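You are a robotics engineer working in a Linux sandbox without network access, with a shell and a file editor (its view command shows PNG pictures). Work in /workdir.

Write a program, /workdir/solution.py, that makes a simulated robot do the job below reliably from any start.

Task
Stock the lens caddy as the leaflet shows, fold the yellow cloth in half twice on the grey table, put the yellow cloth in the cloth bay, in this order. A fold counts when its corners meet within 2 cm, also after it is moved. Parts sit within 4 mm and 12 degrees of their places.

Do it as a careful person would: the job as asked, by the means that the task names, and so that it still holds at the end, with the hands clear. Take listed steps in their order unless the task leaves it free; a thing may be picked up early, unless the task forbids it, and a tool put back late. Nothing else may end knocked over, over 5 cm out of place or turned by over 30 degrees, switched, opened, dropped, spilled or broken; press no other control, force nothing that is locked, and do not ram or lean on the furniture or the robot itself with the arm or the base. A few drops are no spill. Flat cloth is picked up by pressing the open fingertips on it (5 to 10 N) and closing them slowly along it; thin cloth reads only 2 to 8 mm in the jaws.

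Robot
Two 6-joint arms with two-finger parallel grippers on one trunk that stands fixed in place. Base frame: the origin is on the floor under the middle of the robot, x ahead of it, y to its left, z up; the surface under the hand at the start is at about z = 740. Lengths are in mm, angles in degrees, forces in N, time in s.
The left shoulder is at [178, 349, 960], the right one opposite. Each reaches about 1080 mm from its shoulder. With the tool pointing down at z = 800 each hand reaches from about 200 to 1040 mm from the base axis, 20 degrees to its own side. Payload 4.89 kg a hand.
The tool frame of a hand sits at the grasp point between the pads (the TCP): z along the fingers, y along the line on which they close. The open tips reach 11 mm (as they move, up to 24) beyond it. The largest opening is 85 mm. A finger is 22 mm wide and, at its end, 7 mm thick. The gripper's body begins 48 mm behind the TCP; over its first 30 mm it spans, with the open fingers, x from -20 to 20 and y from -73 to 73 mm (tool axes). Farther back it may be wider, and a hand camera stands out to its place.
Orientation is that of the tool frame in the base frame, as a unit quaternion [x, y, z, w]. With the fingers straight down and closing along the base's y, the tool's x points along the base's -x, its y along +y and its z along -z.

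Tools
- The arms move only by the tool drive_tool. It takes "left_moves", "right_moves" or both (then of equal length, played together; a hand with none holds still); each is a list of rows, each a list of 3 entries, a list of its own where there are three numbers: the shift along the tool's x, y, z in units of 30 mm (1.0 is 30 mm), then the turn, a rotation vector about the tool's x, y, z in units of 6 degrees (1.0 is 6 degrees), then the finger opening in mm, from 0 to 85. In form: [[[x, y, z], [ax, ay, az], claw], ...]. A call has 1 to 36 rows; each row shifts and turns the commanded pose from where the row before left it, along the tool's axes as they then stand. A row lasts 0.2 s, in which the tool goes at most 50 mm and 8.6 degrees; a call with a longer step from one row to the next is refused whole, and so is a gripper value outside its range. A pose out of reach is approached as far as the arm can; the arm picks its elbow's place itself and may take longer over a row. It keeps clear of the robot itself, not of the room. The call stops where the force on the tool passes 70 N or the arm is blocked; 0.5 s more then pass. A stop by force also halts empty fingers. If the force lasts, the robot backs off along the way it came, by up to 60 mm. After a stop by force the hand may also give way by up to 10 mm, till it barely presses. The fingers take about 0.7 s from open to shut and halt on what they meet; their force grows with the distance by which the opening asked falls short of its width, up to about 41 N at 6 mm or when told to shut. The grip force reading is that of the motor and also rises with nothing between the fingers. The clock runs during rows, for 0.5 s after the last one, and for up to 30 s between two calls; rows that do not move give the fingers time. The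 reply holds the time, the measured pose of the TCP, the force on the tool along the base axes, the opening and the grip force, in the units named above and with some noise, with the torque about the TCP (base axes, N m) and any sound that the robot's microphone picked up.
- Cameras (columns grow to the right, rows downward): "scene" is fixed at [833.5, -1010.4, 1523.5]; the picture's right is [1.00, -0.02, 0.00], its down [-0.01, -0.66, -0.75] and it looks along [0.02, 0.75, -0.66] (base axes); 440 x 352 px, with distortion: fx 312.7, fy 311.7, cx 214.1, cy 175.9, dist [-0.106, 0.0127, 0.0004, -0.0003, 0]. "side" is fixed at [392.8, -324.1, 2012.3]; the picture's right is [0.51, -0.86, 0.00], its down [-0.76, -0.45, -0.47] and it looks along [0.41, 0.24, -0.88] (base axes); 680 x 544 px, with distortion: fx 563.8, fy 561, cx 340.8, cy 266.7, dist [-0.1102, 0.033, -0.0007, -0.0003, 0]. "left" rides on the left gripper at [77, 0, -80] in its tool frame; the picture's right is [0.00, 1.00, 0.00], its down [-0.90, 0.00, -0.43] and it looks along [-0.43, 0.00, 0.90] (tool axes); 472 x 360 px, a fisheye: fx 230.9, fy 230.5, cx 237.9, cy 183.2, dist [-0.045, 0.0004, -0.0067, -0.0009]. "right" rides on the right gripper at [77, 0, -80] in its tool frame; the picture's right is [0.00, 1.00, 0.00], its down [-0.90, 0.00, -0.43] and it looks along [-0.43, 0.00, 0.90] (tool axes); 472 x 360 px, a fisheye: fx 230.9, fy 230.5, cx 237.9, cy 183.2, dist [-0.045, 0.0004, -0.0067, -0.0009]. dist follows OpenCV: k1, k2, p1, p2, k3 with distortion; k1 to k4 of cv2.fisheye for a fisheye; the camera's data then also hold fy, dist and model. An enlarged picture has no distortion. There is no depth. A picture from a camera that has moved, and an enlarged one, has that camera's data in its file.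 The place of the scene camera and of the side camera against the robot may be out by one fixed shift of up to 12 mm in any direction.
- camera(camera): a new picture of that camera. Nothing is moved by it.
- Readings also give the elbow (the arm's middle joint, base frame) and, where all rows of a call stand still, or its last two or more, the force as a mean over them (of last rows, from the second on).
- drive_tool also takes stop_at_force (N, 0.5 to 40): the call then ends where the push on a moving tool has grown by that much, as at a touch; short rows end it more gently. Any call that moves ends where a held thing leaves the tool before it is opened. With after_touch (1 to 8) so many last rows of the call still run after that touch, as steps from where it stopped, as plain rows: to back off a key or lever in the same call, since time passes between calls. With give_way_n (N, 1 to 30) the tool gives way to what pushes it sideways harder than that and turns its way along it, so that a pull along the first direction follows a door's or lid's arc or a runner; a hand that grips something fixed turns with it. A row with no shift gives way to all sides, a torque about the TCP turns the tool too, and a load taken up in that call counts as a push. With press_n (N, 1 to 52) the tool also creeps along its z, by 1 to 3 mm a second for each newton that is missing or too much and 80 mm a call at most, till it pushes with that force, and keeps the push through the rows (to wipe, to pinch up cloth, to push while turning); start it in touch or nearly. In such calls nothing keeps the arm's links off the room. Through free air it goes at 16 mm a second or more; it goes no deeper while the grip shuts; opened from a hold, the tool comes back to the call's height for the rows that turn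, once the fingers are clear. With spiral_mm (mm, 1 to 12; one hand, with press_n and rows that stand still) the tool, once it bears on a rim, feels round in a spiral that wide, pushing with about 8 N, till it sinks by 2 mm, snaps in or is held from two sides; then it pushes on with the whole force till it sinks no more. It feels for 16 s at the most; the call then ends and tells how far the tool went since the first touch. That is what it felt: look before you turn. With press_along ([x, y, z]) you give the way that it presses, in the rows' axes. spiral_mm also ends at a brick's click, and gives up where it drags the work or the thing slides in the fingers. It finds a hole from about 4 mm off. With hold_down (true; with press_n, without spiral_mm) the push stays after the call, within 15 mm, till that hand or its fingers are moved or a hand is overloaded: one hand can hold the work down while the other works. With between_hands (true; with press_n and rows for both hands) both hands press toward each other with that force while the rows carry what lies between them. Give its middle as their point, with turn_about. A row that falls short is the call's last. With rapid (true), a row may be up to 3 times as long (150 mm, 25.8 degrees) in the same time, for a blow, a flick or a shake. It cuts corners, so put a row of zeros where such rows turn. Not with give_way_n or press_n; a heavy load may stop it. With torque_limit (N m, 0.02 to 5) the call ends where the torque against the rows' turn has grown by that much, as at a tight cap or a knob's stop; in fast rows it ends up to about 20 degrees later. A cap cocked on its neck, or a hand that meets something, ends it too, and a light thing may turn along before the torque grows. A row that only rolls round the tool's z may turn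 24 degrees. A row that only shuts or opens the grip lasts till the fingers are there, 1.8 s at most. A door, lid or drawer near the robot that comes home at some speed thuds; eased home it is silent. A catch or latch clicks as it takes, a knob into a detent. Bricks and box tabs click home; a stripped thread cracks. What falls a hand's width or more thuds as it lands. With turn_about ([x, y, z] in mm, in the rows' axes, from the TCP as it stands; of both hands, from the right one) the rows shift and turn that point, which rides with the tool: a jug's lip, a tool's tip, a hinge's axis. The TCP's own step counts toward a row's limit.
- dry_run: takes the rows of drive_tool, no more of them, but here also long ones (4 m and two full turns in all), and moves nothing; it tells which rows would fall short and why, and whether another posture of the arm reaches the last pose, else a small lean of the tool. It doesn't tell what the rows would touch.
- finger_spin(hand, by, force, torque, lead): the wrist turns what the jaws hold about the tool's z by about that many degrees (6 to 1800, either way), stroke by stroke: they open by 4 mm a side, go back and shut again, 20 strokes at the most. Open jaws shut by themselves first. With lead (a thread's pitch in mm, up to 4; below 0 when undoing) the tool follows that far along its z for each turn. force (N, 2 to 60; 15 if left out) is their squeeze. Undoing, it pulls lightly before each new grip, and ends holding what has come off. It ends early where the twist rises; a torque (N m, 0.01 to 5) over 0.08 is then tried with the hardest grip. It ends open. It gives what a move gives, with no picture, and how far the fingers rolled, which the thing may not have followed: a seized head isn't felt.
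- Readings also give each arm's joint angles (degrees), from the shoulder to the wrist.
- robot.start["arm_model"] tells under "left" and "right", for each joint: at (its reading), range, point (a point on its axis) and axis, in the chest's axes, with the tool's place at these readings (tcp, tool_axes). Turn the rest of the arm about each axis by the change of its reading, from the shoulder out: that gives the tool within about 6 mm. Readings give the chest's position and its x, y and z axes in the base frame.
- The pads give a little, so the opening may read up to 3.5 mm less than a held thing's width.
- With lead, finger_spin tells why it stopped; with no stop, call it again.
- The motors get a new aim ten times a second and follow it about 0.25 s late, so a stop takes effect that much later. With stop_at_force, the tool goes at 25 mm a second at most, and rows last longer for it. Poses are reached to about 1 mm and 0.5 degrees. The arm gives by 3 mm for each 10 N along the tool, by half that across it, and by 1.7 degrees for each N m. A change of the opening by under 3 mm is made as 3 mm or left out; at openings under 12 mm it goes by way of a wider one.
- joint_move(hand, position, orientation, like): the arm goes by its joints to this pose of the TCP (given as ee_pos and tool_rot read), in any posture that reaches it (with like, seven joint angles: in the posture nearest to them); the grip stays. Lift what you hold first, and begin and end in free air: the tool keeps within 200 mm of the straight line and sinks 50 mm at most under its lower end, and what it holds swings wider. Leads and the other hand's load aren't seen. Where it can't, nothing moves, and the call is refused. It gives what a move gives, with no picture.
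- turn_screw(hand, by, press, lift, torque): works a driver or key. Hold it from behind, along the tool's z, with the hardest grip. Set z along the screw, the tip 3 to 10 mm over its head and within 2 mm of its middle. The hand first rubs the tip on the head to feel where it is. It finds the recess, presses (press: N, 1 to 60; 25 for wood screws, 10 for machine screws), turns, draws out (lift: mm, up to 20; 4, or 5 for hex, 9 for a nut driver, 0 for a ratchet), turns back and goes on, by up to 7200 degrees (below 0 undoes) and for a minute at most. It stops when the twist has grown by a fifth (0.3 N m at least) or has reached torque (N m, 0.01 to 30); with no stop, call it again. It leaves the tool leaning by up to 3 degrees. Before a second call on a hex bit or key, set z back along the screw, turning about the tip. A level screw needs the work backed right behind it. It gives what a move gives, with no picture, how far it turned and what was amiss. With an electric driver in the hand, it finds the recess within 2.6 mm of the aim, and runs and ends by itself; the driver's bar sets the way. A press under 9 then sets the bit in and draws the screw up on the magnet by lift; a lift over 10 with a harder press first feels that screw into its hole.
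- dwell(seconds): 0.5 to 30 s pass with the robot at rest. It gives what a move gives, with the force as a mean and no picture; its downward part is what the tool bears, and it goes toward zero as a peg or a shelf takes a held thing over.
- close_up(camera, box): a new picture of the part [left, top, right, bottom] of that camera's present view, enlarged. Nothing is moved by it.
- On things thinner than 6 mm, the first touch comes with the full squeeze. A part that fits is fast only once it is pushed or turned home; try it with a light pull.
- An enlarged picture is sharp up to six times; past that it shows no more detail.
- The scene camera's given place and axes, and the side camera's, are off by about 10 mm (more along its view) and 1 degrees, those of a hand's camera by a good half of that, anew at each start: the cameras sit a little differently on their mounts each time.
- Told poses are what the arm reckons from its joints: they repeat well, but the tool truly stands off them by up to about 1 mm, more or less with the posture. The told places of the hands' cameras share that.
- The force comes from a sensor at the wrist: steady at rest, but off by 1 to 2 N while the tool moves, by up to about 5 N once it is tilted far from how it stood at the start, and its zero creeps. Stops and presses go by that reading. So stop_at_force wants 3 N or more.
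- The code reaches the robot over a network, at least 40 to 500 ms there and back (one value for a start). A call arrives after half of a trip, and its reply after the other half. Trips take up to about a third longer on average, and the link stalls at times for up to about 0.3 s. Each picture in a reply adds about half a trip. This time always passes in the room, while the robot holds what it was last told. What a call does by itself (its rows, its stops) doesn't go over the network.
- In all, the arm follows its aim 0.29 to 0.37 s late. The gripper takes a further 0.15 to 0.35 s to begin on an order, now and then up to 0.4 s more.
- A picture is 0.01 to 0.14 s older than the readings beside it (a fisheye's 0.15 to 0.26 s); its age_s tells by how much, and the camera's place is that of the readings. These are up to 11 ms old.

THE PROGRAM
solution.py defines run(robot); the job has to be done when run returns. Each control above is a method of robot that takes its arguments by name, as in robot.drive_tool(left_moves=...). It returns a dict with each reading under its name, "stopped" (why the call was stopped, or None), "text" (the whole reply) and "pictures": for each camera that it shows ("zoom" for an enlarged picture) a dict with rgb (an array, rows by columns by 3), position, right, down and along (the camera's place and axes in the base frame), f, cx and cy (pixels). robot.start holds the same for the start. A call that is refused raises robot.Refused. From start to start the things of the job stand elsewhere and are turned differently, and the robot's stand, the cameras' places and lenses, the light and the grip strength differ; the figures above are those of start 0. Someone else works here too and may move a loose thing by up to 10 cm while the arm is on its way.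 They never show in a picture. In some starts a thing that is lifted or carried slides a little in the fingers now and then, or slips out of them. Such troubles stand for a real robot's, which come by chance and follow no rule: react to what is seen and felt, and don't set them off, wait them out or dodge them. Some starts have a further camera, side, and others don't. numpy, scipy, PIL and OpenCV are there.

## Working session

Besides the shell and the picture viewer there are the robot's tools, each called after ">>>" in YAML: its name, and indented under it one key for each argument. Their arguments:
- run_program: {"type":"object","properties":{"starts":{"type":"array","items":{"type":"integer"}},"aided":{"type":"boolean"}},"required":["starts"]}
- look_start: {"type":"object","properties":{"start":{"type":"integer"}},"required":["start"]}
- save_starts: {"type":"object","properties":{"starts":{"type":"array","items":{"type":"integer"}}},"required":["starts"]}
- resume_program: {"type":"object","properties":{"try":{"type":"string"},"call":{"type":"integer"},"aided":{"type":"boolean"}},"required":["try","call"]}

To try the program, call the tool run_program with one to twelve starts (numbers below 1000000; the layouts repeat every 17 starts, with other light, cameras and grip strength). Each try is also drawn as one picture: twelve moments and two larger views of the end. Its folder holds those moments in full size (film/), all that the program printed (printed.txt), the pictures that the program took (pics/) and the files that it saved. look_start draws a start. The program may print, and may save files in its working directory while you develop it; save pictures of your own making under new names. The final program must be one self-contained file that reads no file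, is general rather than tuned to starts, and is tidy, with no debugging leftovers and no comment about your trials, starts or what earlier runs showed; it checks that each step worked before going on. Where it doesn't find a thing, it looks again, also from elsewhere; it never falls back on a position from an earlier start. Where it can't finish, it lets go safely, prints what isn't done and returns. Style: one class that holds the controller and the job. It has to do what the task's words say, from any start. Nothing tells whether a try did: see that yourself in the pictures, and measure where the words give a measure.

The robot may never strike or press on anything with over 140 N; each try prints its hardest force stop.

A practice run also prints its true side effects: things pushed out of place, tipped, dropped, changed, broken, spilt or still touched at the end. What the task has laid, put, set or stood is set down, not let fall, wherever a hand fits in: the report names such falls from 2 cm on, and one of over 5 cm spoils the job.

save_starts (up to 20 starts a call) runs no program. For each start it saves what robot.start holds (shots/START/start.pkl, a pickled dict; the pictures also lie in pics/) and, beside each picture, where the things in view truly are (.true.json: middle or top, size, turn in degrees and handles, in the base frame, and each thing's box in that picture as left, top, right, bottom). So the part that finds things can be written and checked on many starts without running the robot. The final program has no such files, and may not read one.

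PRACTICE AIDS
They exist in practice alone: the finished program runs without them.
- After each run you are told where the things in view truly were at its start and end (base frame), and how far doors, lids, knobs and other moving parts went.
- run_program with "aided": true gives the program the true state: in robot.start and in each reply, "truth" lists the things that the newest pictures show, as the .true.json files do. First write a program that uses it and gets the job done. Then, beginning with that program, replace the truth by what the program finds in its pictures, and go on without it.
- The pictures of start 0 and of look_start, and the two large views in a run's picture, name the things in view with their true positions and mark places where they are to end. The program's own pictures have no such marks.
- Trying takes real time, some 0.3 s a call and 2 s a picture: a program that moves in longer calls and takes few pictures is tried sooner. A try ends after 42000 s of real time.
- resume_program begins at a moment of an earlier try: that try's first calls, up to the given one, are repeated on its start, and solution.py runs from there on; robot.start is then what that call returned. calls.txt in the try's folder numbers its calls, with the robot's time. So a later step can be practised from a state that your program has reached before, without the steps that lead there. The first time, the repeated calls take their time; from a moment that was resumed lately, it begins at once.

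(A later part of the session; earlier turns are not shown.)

View /workdir/runs/049_start98/film.png

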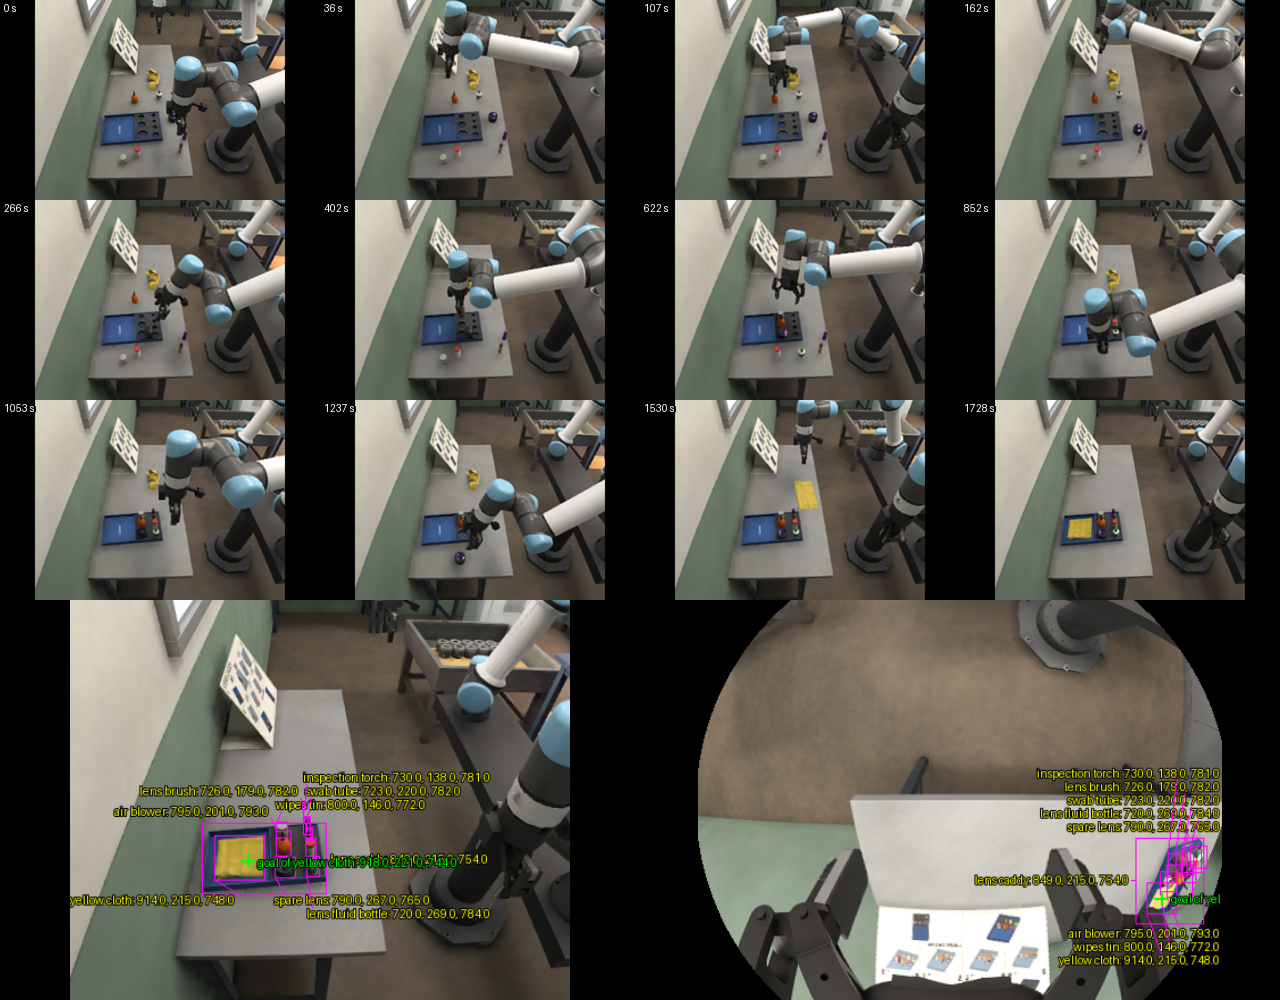

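View /workdir/runs/049_start101/film.png

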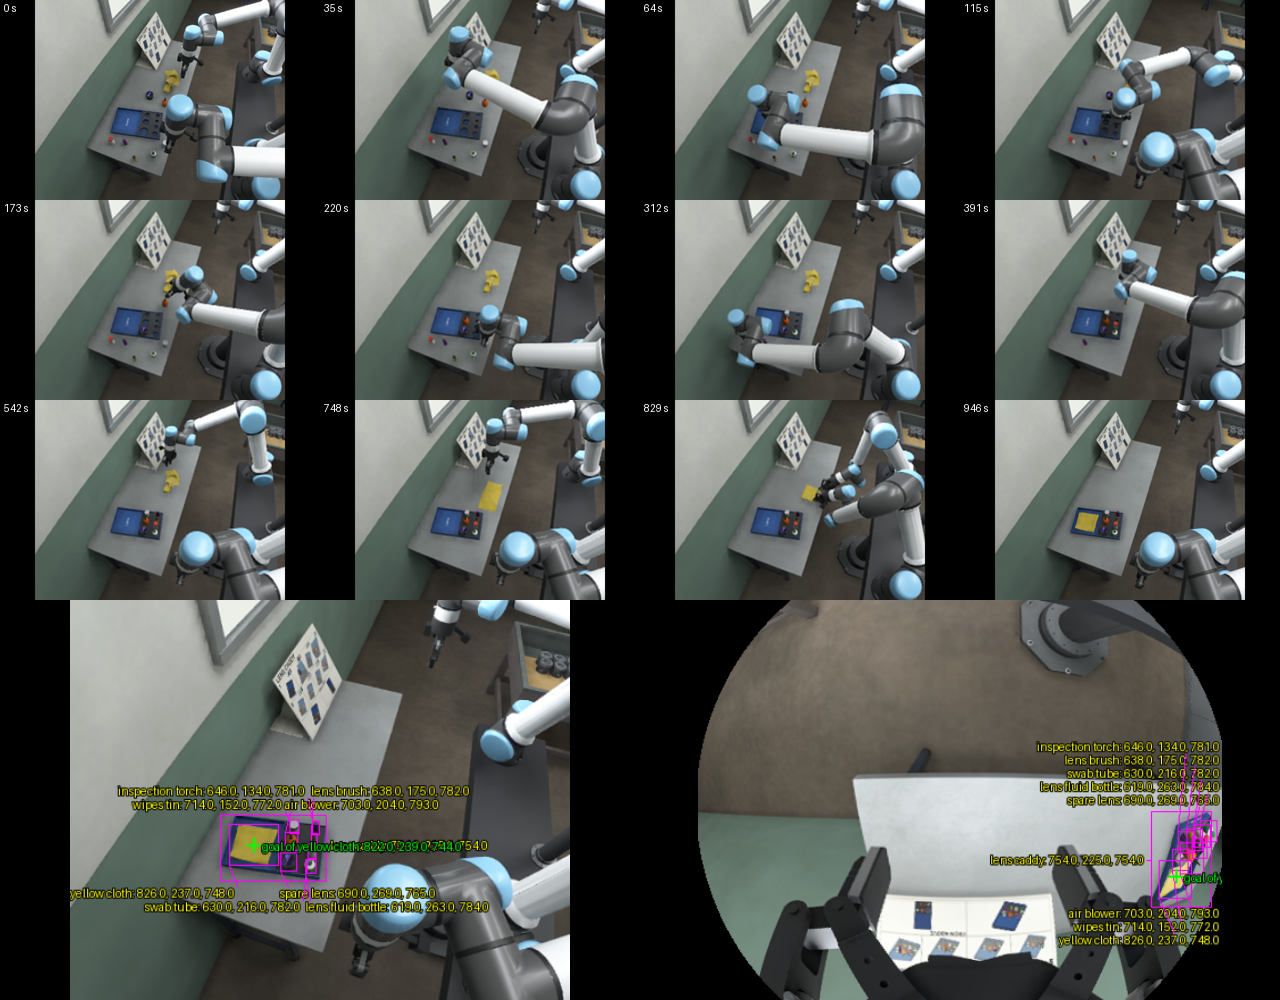

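```bash
cd /workdir; grep -v -E "s (drive_tool|camera|close_up|dry_run|joint_move|dwell)$" runs/049_start98/calls.txt | cut -c1-220 | head -80; echo; for s in 96 97 98 99 100 101 102 103 104 105 106 107; do echo "== $s $(grep -c -i 'left the' runs/049_start$s/calls.txt)"; done; ls runs/049_start98/pics | head; ls runs/049_start98/pics | wc -l
```

```text
== 96 0
== 97 0
== 98 0
== 99 0
== 100 0
== 101 0
== 102 0
== 103 0
== 104 0
== 105 0
== 106 0
== 107 0
000_left.json
000_left.png
000_right.json
000_right.png
000_scene.json
000_scene.png
000_side.json
000_side.png
002_right.json
002_right.png
626
```

```bash
cd /workdir; sed -n 1,520p solution.py
```

```text
"""Stock the lens caddy, fold the yellow cloth twice and lay it in the cloth bay.

Lengths are in mm and angles in degrees. A hand's pose is the array
[x, y, z, yaw, pitch, roll] in the base frame: at zero angles the fingers point
down, close along y and have the camera behind them; pitch leans the fingers
ahead and roll leans them to the left. A body is a pair (origin, rotation).
"""
from itertools import combinations, islice, product

import cv2
import numpy as np
from scipy import ndimage
from scipy.optimize import least_squares
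from scipy.spatial.transform import Rotation

HANDS = ("left", "right")
WORKER = "left"
SIDE = {"left": 1.0, "right": -1.0}
OTHER = {"left": "right", "right": "left"}
HOME = {hand: np.array([430.0, SIDE[hand] * 480, 1080.0, 0, 0, 0]) for hand in HANDS}
UP = np.array([0.0, 0.0, 1.0])
AROUND = np.vstack([np.eye(3), -np.eye(3)])
FINGERS_DOWN = Rotation.from_quat([0, 1, 0, 0])
TABLE_Z = 740.0
TRAVEL_Z = 930.0
# A carried part's foot passes this high over the table: above the tallest part in its hole.
CARRY = 114.0
# Above this height the window's frame stands out over the table's back edge.
WINDOW_Z, WINDOW_FRAME = 1170.0, 40.0

# The hand's camera: its place and a line of sight that passes the fingers (tool frame).
CAMERA_PLACE = np.array([77.0, 0.0, -80.0])
SIGHT = np.array([-0.17, 0.0, 0.985])
# Yaw, distance, lean and side step of the views that tell how a camera sits on its mount.
CALIBRATION_VIEWS = ((0, 310, 0, 130), (0, 310, 0, -130), (-60, 300, -20, 0), (-125, 220, 0, 0),
                     (0, 215, 0, 0), (0, 330, 25, 0), (70, 300, -15, 0), (125, 220, 0, 0))

# The arm: tool to wrist, the wrist's two offsets, and the span of the two long links.
WRIST_BACK, WRIST_ASIDE, WRIST_AHEAD, ARM_SPAN = 242.0, 134.0, 100.0, 817.0
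# The wrist's first joint has to stay ahead of or above this point, as x and z from the shoulder's axis.
TRUNK_CORNER = np.array([205.0, -100.0])

# Balls (x, y, z in the tool frame, and radius) that fill a nearly shut hand and its camera.
HAND_BALLS = np.array([(0, y, z, radius) for z, aside, radius in ((8, 12, 16), (-20, 22, 22), (-55, 42, 26))
                       for y in (-aside, aside)]
                      + [(0, 0, -100, 46), (0, 0, -145, 46), (50, 0, -92, 26), (80, 0, -87, 32)], float)
ARM_GAP = 25.0
LEANS = [lean for lean in product(range(-48, 49, 8), repeat=2) if np.hypot(*lean) < 52]
# Both hands work best near this place.
WORKPLACE = np.array([450.0, 0.0, TABLE_Z])

# The caddy, in its own frame: x across it, y towards the cloth bay, z up from the table.
CADDY_HALF = np.array([91.0, 158.0])
CADDY_TOP, CADDY_FLOOR, FOAM_TOP = 27.5, 4.0, 22.0
FOAM_MIDDLE = np.array([0.0, -86.0, FOAM_TOP])
BAY_MIDDLE = np.array([0.0, 69.0, CADDY_FLOOR])
BAY_HALF = np.array([87.0, 85.0])

# The parts in the leaflet's order. hole: x, y and radius in the caddy's frame.
# profile: (height, radius, colour from there on) up the outline of the round part.
# hold: height of the fingertips over the part's foot, and the width that they meet.
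# mark: the colour that tells the part from afar, if it has one, and the height of its middle.
PARTS = {
    "spare lens": dict(
        hole=(-55.0, -54.0, 27.0), hold=(26.0, 52.0), mark=("dusky", 32.0),
        profile=[(0, 25, "black"), (2, 26, "black"), (40.5, 26, "black"), (42, 24.5, "brown"),
                 (42, 21, "black"), (38, 21, "any")]),
    "air blower": dict(
        hole=(10.0, -54.0, 21.0), hold=(29.5, 39.0), mark=("orange", 32.0),
        profile=[(0, 17.5, "orange"), (6, 19.5, "orange"), (41.5, 19.5, "orange"), (55, 15.5, "orange"),
                 (63.5, 6.2, "black"), (98, 2, "black")]),
    "wipes tin": dict(
        hole=(64.0, -54.0, 16.0), hold=(34.0, 31.0), mark=(None, 28.0),
        profile=[(0, 15, "steel"), (23.5, 15, "white"), (44, 15, "steel"), (44, 15.5, "steel"),
                 (54, 15.5, "steel"), (56, 14.8, "steel")]),
    "lens fluid bottle": dict(
        hole=(-64.0, -124.0, 17.0), hold=(30.0, 32.0), mark=("green", 34.0),
        profile=[(0, 16, "white"), (20.5, 16, "green"), (47, 16, "white"), (51.5, 16, "white"),
                 (58.5, 7.5, "green"), (72, 7.5, "green"), (80, 3.5, "green")]),
    "swab tube": dict(
        hole=(-15.0, -124.0, 13.0), hold=(50.0, 26.0), mark=("red", 72.0),
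        profile=[(0, 12, "white"), (63.5, 12, "red"), (63.5, 13, "red"), (75, 13, "red"), (76, 12, "red")]),
    "lens brush": dict(
        hole=(27.0, -124.0, 10.0), hold=(28.0, 18.0), mark=("yellow", 22.0),
        profile=[(0, 9, "yellow"), (44, 9, "yellow"), (45, 7.5, "steel"), (57, 7.5, "brown"),
                 (68, 9.5, "brown"), (76, 7.5, "brown")]),
    "inspection torch": dict(
        hole=(68.0, -124.0, 12.0), hold=(44.0, 17.0), mark=("purple", 37.0),
        profile=[(0, 11, "purple"), (17.5, 11, "purple"), (26, 8.5, "purple"), (71, 8.5, "purple"),
                 (74, 7, "purple")]),
}
# The parts are sought this far from the table's left edge.
PARTS_REACH = 800.0
# A part that stops less than this above its place is in its hole and has only slid in the fingers.
SUNK = 9.0
# How far the jaws shut past a part's width to hold it, and open past it to let it go.
SQUEEZE, RELEASE = 5.5, 8.0

# The cloth's side, and the opening with which the fingertips are set on it.
CLOTH, PINCH = 250.0, 32.0
# How high the hands come in over it, and how far it is drawn along the table.
HOVER, DRAG = 80.0, 45.0
# How high the fingertips hold it where it is drawn along and set down.
LOW = 12.0
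# How far the cloth is made to stand out over the table's edge, and how far from its corners it is clamped.
TAB, INSET = 18.0, 14.0
# The opening with which the fingertips slide it, and how far below the table's top the lower one comes in to clamp it.
STRADDLE, UNDER = 80.0, 35.0
# How far before and above the edge that fingertip stands as the jaws shut.
GAP = 3.0
# The hands' way in a fold, as distance from the table's edge, height, and swing from their lean in the clamp:
# till the cloth hangs before the table, till its end has been drawn in, and back over the fold.
FOLD_HANG = ((0, 40, 0), (20, 160, -25), (-25, 270, -35))
FOLD_DRAW = ((-30, 125, -35), (60, 115, -35), (200, 115, -30))
# That leaves its end this far from the edge, and farther by as much as the jaws hold of it.
TRAILING = 25.0
# From there on the distance counts from where the corners meet.
FOLD_BACK = ((110, 115, -25), (55, 85, -12), (22, 50, 0))
FOLD_DOWN = ((10, 28, 0), (4, 10, 0))
# Where a fold is given up: over the edge again to lay the cloth out flat, or, if it has slipped
# from a hand, up and down over the table.
LAY_OUT = ((70, 250, -35), (-25, 270, -35), (-30, 125, -35), (40, 50, -35), (215, 24, -40), (240, 10, -45))
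SET_DOWN = ((0, 370, -30), (110, 370, -30), (110, 200, -30), (200, 15, -35))
# The hand's way up with the folded cloth.
STOW_LIFT = ((-3, 35, 0), (50, 150, -25), (60, 235, -35))
# The hand's way over the bay's wall: distance from the bay's middle, height and swing.
OVER_WALL = ((120, 235, -35), (120, 150, -35), (110, 110, -35), (50, 70, -28), (-10, 45, -18),
             (-35, CADDY_FLOOR + 10, -10))
# How often it may be handled: in all, and for one fold before it is laid out anew.
MOST_STEPS, MOST_TRIES = 60, 6

# The leaflet's easel: half its width, its depth, and how far back and up its top edge lies.
EASEL_HALF, EASEL_DEPTH, EASEL_TOP = 210.0, 195.0, np.array([150.0, 0.0, 265.0])

# Hue range, least saturation and least brightness (the table's is 1) of each colour.
COLOURS = {
    "red": (-15, 12, 0.4, 0.3), "orange": (13, 33, 0.55, 0.35), "yellow": (36, 68, 0.36, 0.2),
    "green": (120, 165, 0.29, 0.25), "blue": (200, 236, 0.4, 0.15), "violet": (242, 268, 0.22, 0.05),
    "purple": (272, 320, 0.3, 0.15),
}


class Job:
    """The controller of both arms and the job that they do."""

    class Unfinished(Exception):
        """A step could not be done."""

    def __init__(self, robot):
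        self.robot = robot
        self.now = robot.start
        chest = np.array(self.now["chest position"], float)
        self.shoulder = {hand: chest + self.now["arm_model"][hand]["point"][0] for hand in HANDS}
        self.opening = {hand: 85.0 for hand in HANDS}
        self.mount = {hand: np.zeros(6) for hand in HANDS}
        self.skews = {hand: [] for hand in HANDS}
        self.grey = {hand: np.full(3, 150.0) for hand in HANDS}
        self.lens = {}
        for hand in HANDS:
            pose, picture = self.pose(hand), self.now["pictures"][hand]
            back = self.attitude(pose).inv()
            self.lens[hand] = {**picture, **{key: back.apply(picture[key]) for key in ("right", "down", "along")},
                               "position": CAMERA_PLACE}
        self.table = None
        self.caddy = None
        self.parts = {}
        self.stocked = set()
        self.held = None
        self.in_hand = None
        self.slant = 0.0
        self.heap = np.zeros((0, 3))
        self.leaflet = None
        self.clutter = np.zeros((0, 4))
        self.free = None
        self.pinched = {}
        self.clamped = {}
        self.facing = 0.0
        self.station = None
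        self.span = 0.0
        self.released = []
        self.missed = []
        self.last_area = 0.0
        self.steps = []
        self.folds = 0
        self.open_heading = 0.0
        self.tries = 0
        self.stowed = False
        self.chance = np.random.default_rng(0)

    # ------------------------------------------------------------------ motion

    @staticmethod
    def attitude(pose):
        """The tool's rotation at a pose."""
        return Rotation.from_euler("ZYX", [pose[3], -pose[4], pose[5]], degrees=True) * FINGERS_DOWN

    @staticmethod
    def turn(angle):
        return Rotation.from_euler("z", angle, degrees=True)

    @staticmethod
    def heading(way):
        return np.degrees(np.arctan2(way[1], way[0]))

    @staticmethod
    def unit(way):
        return way / np.maximum(np.linalg.norm(way, axis=-1, keepdims=True), 1e-9)

    @staticmethod
    def wrap(angle, around=0.0):
        return (angle - around + 180.0) % 360.0 - 180.0 + around

    def bearing(self, hand, wrist):
        """The heading of the arm's plane when its wrist is at that point."""
        out = wrist[:2] - self.shoulder[hand][:2]
        aside = np.arcsin(min(1.0, WRIST_ASIDE / np.linalg.norm(out)))
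        return self.heading(out) + SIDE[hand] * np.degrees(aside)

    def pose(self, hand):
        """The measured pose of a hand."""
        return self.pose_of(hand, self.now[hand + "_ee_pos"], Rotation.from_quat(self.now[hand + "_tool_rot"]))

    def pose_of(self, hand, place, rotation):
        yaw, pitch, roll = (rotation * FINGERS_DOWN.inv()).as_euler("ZYX", degrees=True)
        return np.r_[place, self.wrap(yaw, self.bearing(hand, np.asarray(place, float))), -pitch, roll]

    def spare_reach(self, hand, pose):
        """How much farther the arm could stretch at this pose; below zero it can't take it."""
        along = self.attitude(pose).apply(UP)
        wrist = pose[:3] - WRIST_BACK * along
        bearing = self.bearing(hand, wrist)
        if abs(pose[3] - bearing) > 155:
            return -100.0
        aside = self.turn(bearing).apply([0.0, 1.0, 0.0])
        link = wrist - WRIST_AHEAD * self.unit(np.cross(along, aside)) - self.shoulder[hand]
        span = np.linalg.norm(link - (link @ aside) * aside)
        return min(ARM_SPAN - 10 - span, span - 195, np.max(link[::2] - TRUNK_CORNER))

    def outward(self, hand, point, yaw):
        """The pitch and roll that lean a hand at this yaw away from its shoulder by one degree."""
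        return self.turn(-yaw).apply(self.unit((point - self.shoulder[hand]) * [1, 1, 0]))[:2]

    def within_reach(self, hand, pose):
        """The pose, leaning out as far as the arm needs to take it."""
        out = np.r_[0, 0, 0, 0, self.outward(hand, pose[:3], pose[3])]
        return next((pose + more * out for more in range(40) if self.spare_reach(hand, pose + more * out) > -3), pose)

    def drive(self, rows, **options):
        """Plays rows for one or both hands; returns why they were stopped, or None."""
        for first in range(0, len(next(iter(rows.values()))), 36):
            moves = {hand + "_moves": rows[hand][first:first + 36] for hand in rows}
            self.now = self.robot.drive_tool(**moves, **options)
            if self.now["stopped"]:
                return self.now["stopped"]
        return None

    def still(self, hand, count):
        return [[[0, 0, 0], [0, 0, 0], float(self.opening[hand])]] * count

    def move(self, ways, step=45.0, rest=0, **options):
        """Takes the hands together through their lists of poses, by step mm a row at most.

        Returns why they didn't get to the end, or None.
        """
        at = {hand: self.pose(hand) for hand in ways}
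        rows = {hand: [] for hand in ways}
        for goals in zip(*ways.values()):
            legs = [self.within_reach(hand, goal) - at[hand] for hand, goal in zip(ways, goals)]
            count = max(1, *(int(np.ceil(max(np.linalg.norm(leg[:3]) / step, np.abs(leg[3:]).sum() / 8)))
                             for leg in legs))
            for hand, leg in zip(ways, legs):
                for _ in range(count):
                    back = self.attitude(at[hand]).inv()
                    at[hand] = at[hand] + leg / count
                    swing = (back * self.attitude(at[hand])).as_rotvec(degrees=True)
                    rows[hand].append([(back.apply(leg[:3] / count) / 30).tolist(),
                                       (swing / 6).tolist(), float(self.opening[hand])])
        stopped = self.drive({hand: rows[hand] + self.still(hand, rest) for hand in ways}, **options)
        short = max(np.linalg.norm(self.pose(hand)[:3] - at[hand][:3]) for hand in ways)
        return stopped or ("fell short" if short > 12 else None)

    def go(self, hand, *poses, **options):
        return self.move({hand: poses}, **options)

    def settle(self, hand, pose):
        """Takes up what a move has left between the hand and its goal."""
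        for _ in range(3):
            miss = np.abs(self.pose(hand) - pose)
            if miss[:3].max() < 0.3 and miss[3:].max() < 0.3:
                break
            self.go(hand, pose, step=10.0)

    def way_to(self, hand, pose, height):
        """Poses that lead up, across above everything on the table and round the other arm to the pose; or None."""
        here, other = self.pose(hand), self.limbs(OTHER[hand], self.pose(OTHER[hand]))

        def gaps(at):
            balls = self.limbs(hand, at)
            return np.array([self.apart(balls, other), self.apart(balls, self.clutter)])

        least = np.min([[ARM_GAP, 0], np.maximum([5, -20], gaps(pose) - 3), gaps(here) - 3], 0)
        ends = np.array([here, pose], float)
        ends[:, 2] = np.maximum(ends[:, 2], height)
        cramped = None
        for attempt in range(200):
            back = 20 * (attempt % 10)
            across = list(ends - [back, 0, 0, 0, 0, 0])
            if attempt >= 10:
                detour = np.r_[self.chance.random(3) * [-100, SIDE[hand] * 300, 150], 0, 0, 0]
                across.insert(1, across[0] + self.chance.random() * (ends[1] - ends[0]) + detour)
            way = [self.raised(here, min(70, ends[0, 2] - here[2])), *across, pose]
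            reached = all(self.fits(hand, at, -8) for at in self.passed(across))
            if reached or back == 180 and cramped is None:
                if all((gaps(at) > least).all() for at in self.passed([here, *way])):
                    if reached:
                        return way[0 if back else 1:]
                    cramped = way
        return cramped

    @staticmethod
    def passed(way):
        """Poses all along a way."""
        return np.vstack([np.linspace(first, second, 2 + int(np.abs(second - first) @ [1, 1, 1, 3, 4, 4] / 45))
                          for first, second in zip(way, way[1:])])

    def travel(self, hand, pose, height=TRAVEL_Z, **options):
        """Takes a hand to a pose over everything on the table, parking the other if that is in the way.

        Returns why it didn't get there, or None.
        """
        for _ in range(4):
            way = self.way_to(hand, pose, height)
            if way is not None:
                stopped = self.go(hand, *way, **options)
                if stopped:
                    self.go(hand, self.raised(self.pose(hand), 60))
                return stopped
            aside = self.way_to(OTHER[hand], HOME[OTHER[hand]], TRAVEL_Z)
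            if aside is None:
                self.part_arms()
            else:
                self.go(OTHER[hand], *aside)
        return "blocked"

    def part_arms(self):
        """Draws the arms away from each other in small steps, each towards its own side."""
        for _ in range(6):
            steps = []
            for _ in range(60):
                shifts = self.chance.uniform([-35, 0, 0], [35, 50, 20], (2, 3)) * [[1, 1, 1], [1, -1, 1]]
                poses = {hand: self.pose(hand) + np.r_[shift, 0, 0, 0] for hand, shift in zip(HANDS, shifts)}
                balls = [self.limbs(*hand) for hand in poses.items()]
                clear = self.apart(np.vstack(balls), self.clutter) > 0
                if clear and all(self.fits(*hand, -8) for hand in poses.items()):
                    steps.append((self.apart(*balls), poses))
            if steps:
                self.move({hand: [pose] for hand, pose in max(steps, key=lambda step: step[0])[1].items()}, step=25.0)

    def stands_at(self, hand, pose):
        return np.abs(self.pose(hand) - pose).max() < 5

    def assemble(self, poses):
        """Takes each hand to its pose, or parks it if it has none; tells whether they are there."""
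        for hand in 2 * sorted(HANDS[::-1], key=lambda hand: hand in poses):
            if not self.stands_at(hand, poses.get(hand, HOME[hand])):
                self.travel(hand, poses.get(hand, HOME[hand]))
        return all(self.stands_at(hand, pose) for hand, pose in poses.items())

    @staticmethod
    def raised(pose, by):
        return pose + np.array([0, 0, by, 0, 0, 0.0])

    def jaws(self, openings, rows=2):
        self.opening.update(openings)
        self.drive({hand: self.still(hand, rows) for hand in openings})

    def width(self, hand):
        return self.now[hand + "_gripper_width"]

    def park(self, hand):
        """Draws a hand back to its own side, out of the other's way and view."""
        if not self.stands_at(hand, HOME[hand]):
            self.travel(hand, HOME[hand])

    # ------------------------------------------------------ room round the hand

    @staticmethod
    def tip_length(opening):
        """How far the fingertips reach beyond the tool point at this opening."""
        return np.interp(opening, [0, 20, 35, 50, 65, 85], [24.3, 23.8, 22.7, 20.7, 17.5, 11.0])

    def hand_boxes(self, opening):
        """Fingers (eight boxes), palm, body and camera as low and high corners in the tool frame."""
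        tip, pad = self.tip_length(opening), opening / 2
        finger = [((-11, pad, tip - 18), (11, pad + 8, tip)),
                  ((-13, pad, tip - 36), (13, pad + 15, tip - 18)),
                  ((-18, pad, tip - 50), (18, pad + 24, tip - 36)),
                  ((-20, max(pad - 10, 0), -78), (20, max(pad + 31, 62), tip - 50))]
        mirrored = [((a[0], -b[1], a[2]), (b[0], -a[1], b[2])) for a, b in finger]
        body = [((-20, -40, -78), (20, 40, -48)), ((-42, -50, -200), (42, 50, -78)),
                ((42, -25, -112), (102, 25, -62))]
        return np.array(finger + mirrored + body, float)

    def corners(self, pose, opening):
        """The corners of the hand's boxes in the base frame."""
        boxes = self.hand_boxes(opening)
        picks = np.indices((2, 2, 2)).reshape(3, -1).T
        return pose[:3] + self.attitude(pose).apply(boxes[:, picks, [0, 1, 2]].reshape(-1, 3))

    def fits(self, hand, pose, margin=0.0, opening=None):
        """Whether the arm can take the pose and stay this far off the wall behind the table."""
        if self.spare_reach(hand, pose) < min(margin, 0):
            return False
        if self.table is None:
            return True
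        wrist = pose[:3] - WRIST_BACK * self.attitude(pose).apply(UP)
        points = np.vstack([self.corners(pose, opening or self.opening[hand]), wrist + [70, 0, 60]])
        frame = np.where(points[:, 2] > WINDOW_Z, WINDOW_FRAME, 0.0)
        return (points[:, 0] + frame).max() < self.table[1][0] - margin

    def gap(self, pose, opening, points):
        """The least distance from the hand to any of these points."""
        local = self.attitude(pose).inv().apply(points - pose[:3])
        local = local[np.linalg.norm(local, axis=1) < 230][:, None]
        boxes = self.hand_boxes(opening)
        outside = np.maximum(np.maximum(boxes[:, 0] - local, local - boxes[:, 1]), 0)
        return np.linalg.norm(outside, axis=-1).min(initial=100.0)

    # ----------------------------------------------------------------- cameras

    @staticmethod
    def project(picture, points):
        """The pixels at which a picture shows these points."""
        seen = (np.asarray(points, float) - picture["eye"]) @ picture["axes"]
        if picture.get("model") == "fisheye":
            aside = np.maximum(np.hypot(seen[..., 0], seen[..., 1]), 1e-9)
            angle = np.minimum(np.arctan2(aside, seen[..., 2]), 1.4)
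            scale = angle * np.polyval(np.r_[picture["dist"][::-1], 1.0], angle ** 2) / aside
        else:
            scale = 1 / np.maximum(seen[..., 2], 1e-3)
        focal = np.array([picture["f"], picture.get("fy", picture["f"])])
        return seen[..., :2] * scale[..., None] * focal + [picture["cx"], picture["cy"]]

    @staticmethod
    def sample(image, pixels, outside=0.0):
        """The image's values at these pixels."""
        flat = np.clip(pixels.reshape(-1, 2), -9, 9999).astype(np.float32)
        grid = np.resize(flat, (len(flat) // 1000 + 1, 1000, 2))
        values = cv2.remap(np.asarray(image, np.float32), grid, None, cv2.INTER_LINEAR,
                           borderValue=(outside,) * 4)
        return values.reshape(-1, *image.shape[2:])[:len(flat)].reshape(*pixels.shape[:-1], *image.shape[2:])

    @staticmethod
    def mounted(picture, mount):
        """The picture with its camera put right by the mount's shift and turn."""
        u, _, v = np.linalg.svd(np.array([picture["right"], picture["down"], picture["along"]]).T)
        axes = u @ v
        return dict(picture, eye=picture["position"] + axes @ mount[:3],
                    axes=axes @ Rotation.from_rotvec(mount[3:], degrees=True).as_matrix())

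    def camera_at(self, hand, pose):
        """The hand's camera, without a picture, as it stands at a pose."""
        rotation = self.attitude(pose)
        told = {key: rotation.apply(self.lens[hand][key]) for key in ("position", "right", "down", "along")}
        told["position"] += pose[:3]
        return self.mounted({**self.lens[hand], **told}, self.mount[hand])

    def look(self, hand, points=None):
        """A new picture from a hand's camera, enlarged to the points if any are given."""
        pose = self.pose(hand)
        box = None
        if points is not None:
            pixels = self.project(self.camera_at(hand, pose), points).reshape(-1, 2)
            low = np.maximum(pixels.min(0) - 3, 0)
            high = np.minimum(pixels.max(0) + 3, self.lens[hand]["rgb"].shape[1::-1])
            if 20 < (high - low).min() and (high - low).max() < 300:
                box = [int(edge) for edge in np.r_[low, high]]
        if box:
            picture = self.robot.close_up(camera=hand, box=box)["pictures"]["zoom"]
        else:
            picture = self.robot.camera(camera=hand)["pictures"][hand]
        return self.develop(hand, picture, pose, self.width(hand))

    def develop(self, hand, picture, pose, opening):
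        """Adds to a picture its true camera, what the fingers hide, and colours set by the table's grey."""
        self.skews[hand].append(picture["position"] - pose[:3] - self.attitude(pose).apply(CAMERA_PLACE))
        position = picture["position"] - np.median(self.skews[hand], 0)
        picture = self.mounted(dict(picture, hand=hand, position=position, opening=opening), self.mount[hand])
        rgb = picture["rgb"].astype(np.float32)
        hidden = np.zeros(rgb.shape[:2], np.uint8)
        if picture.get("model") == "fisheye":
            rows, columns = np.indices(hidden.shape)
            hidden[np.hypot(columns - picture["cx"], rows - picture["cy"]) > 0.99 * picture["f"]] = 1
        margin = 1.5 if self.mount[hand].any() else 6.0
        boxes = self.hand_boxes(opening)[:9]
        boxes[3, 0, 1], boxes[7, 1, 1] = max(boxes[3, 0, 1], 10), min(boxes[7, 1, 1], -10)
        boxes[8, 1, 2] = -55
        for low, high in boxes:
            corners = np.stack(np.meshgrid(*np.linspace(low - margin, high + margin, 4).T), -1).reshape(-1, 3)
            pixels = self.project(picture, pose[:3] + self.attitude(pose).apply(corners))
            cv2.fillConvexPoly(hidden, cv2.convexHull(np.clip(pixels, -3000, 3000).astype(np.int32)), 1)
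        picture["open"] = 1.0 - hidden
        shown = rgb[hidden == 0]
        grey = shown[(np.ptp(shown, axis=1) < 0.2 * shown.max(1)) & (shown @ [1, -1.84, 1] > 0) & (shown.max(1) < 250)]
        if len(grey) > 500:
            grey = grey[grey.sum(1) > 0.6 * np.percentile(grey.sum(1), 90)]
            self.grey[hand] = np.maximum(np.median(grey, 0), 30)
        picture["tone"] = cv2.GaussianBlur(rgb, (0, 0), 0.7) / self.grey[hand].astype(np.float32)
        picture["hsv"] = cv2.cvtColor(picture["tone"], cv2.COLOR_RGB2HSV)
        return picture

    def coloured(self, picture, colour):
        """Which pixels show this colour."""
        hue, saturation, value = np.moveaxis(picture["hsv"], -1, 0)
        if colour in COLOURS:
            first, last, pale, dark = COLOURS[colour]
            sheen = np.clip((value - 0.85) / 0.15, 0, 1) * (colour == "yellow")
            tinted = (hue - first) % 360 < last - first + 14 * sheen
            return tinted & (saturation > pale - 0.2 * sheen) & (value > dark)
        if colour == "black":
```

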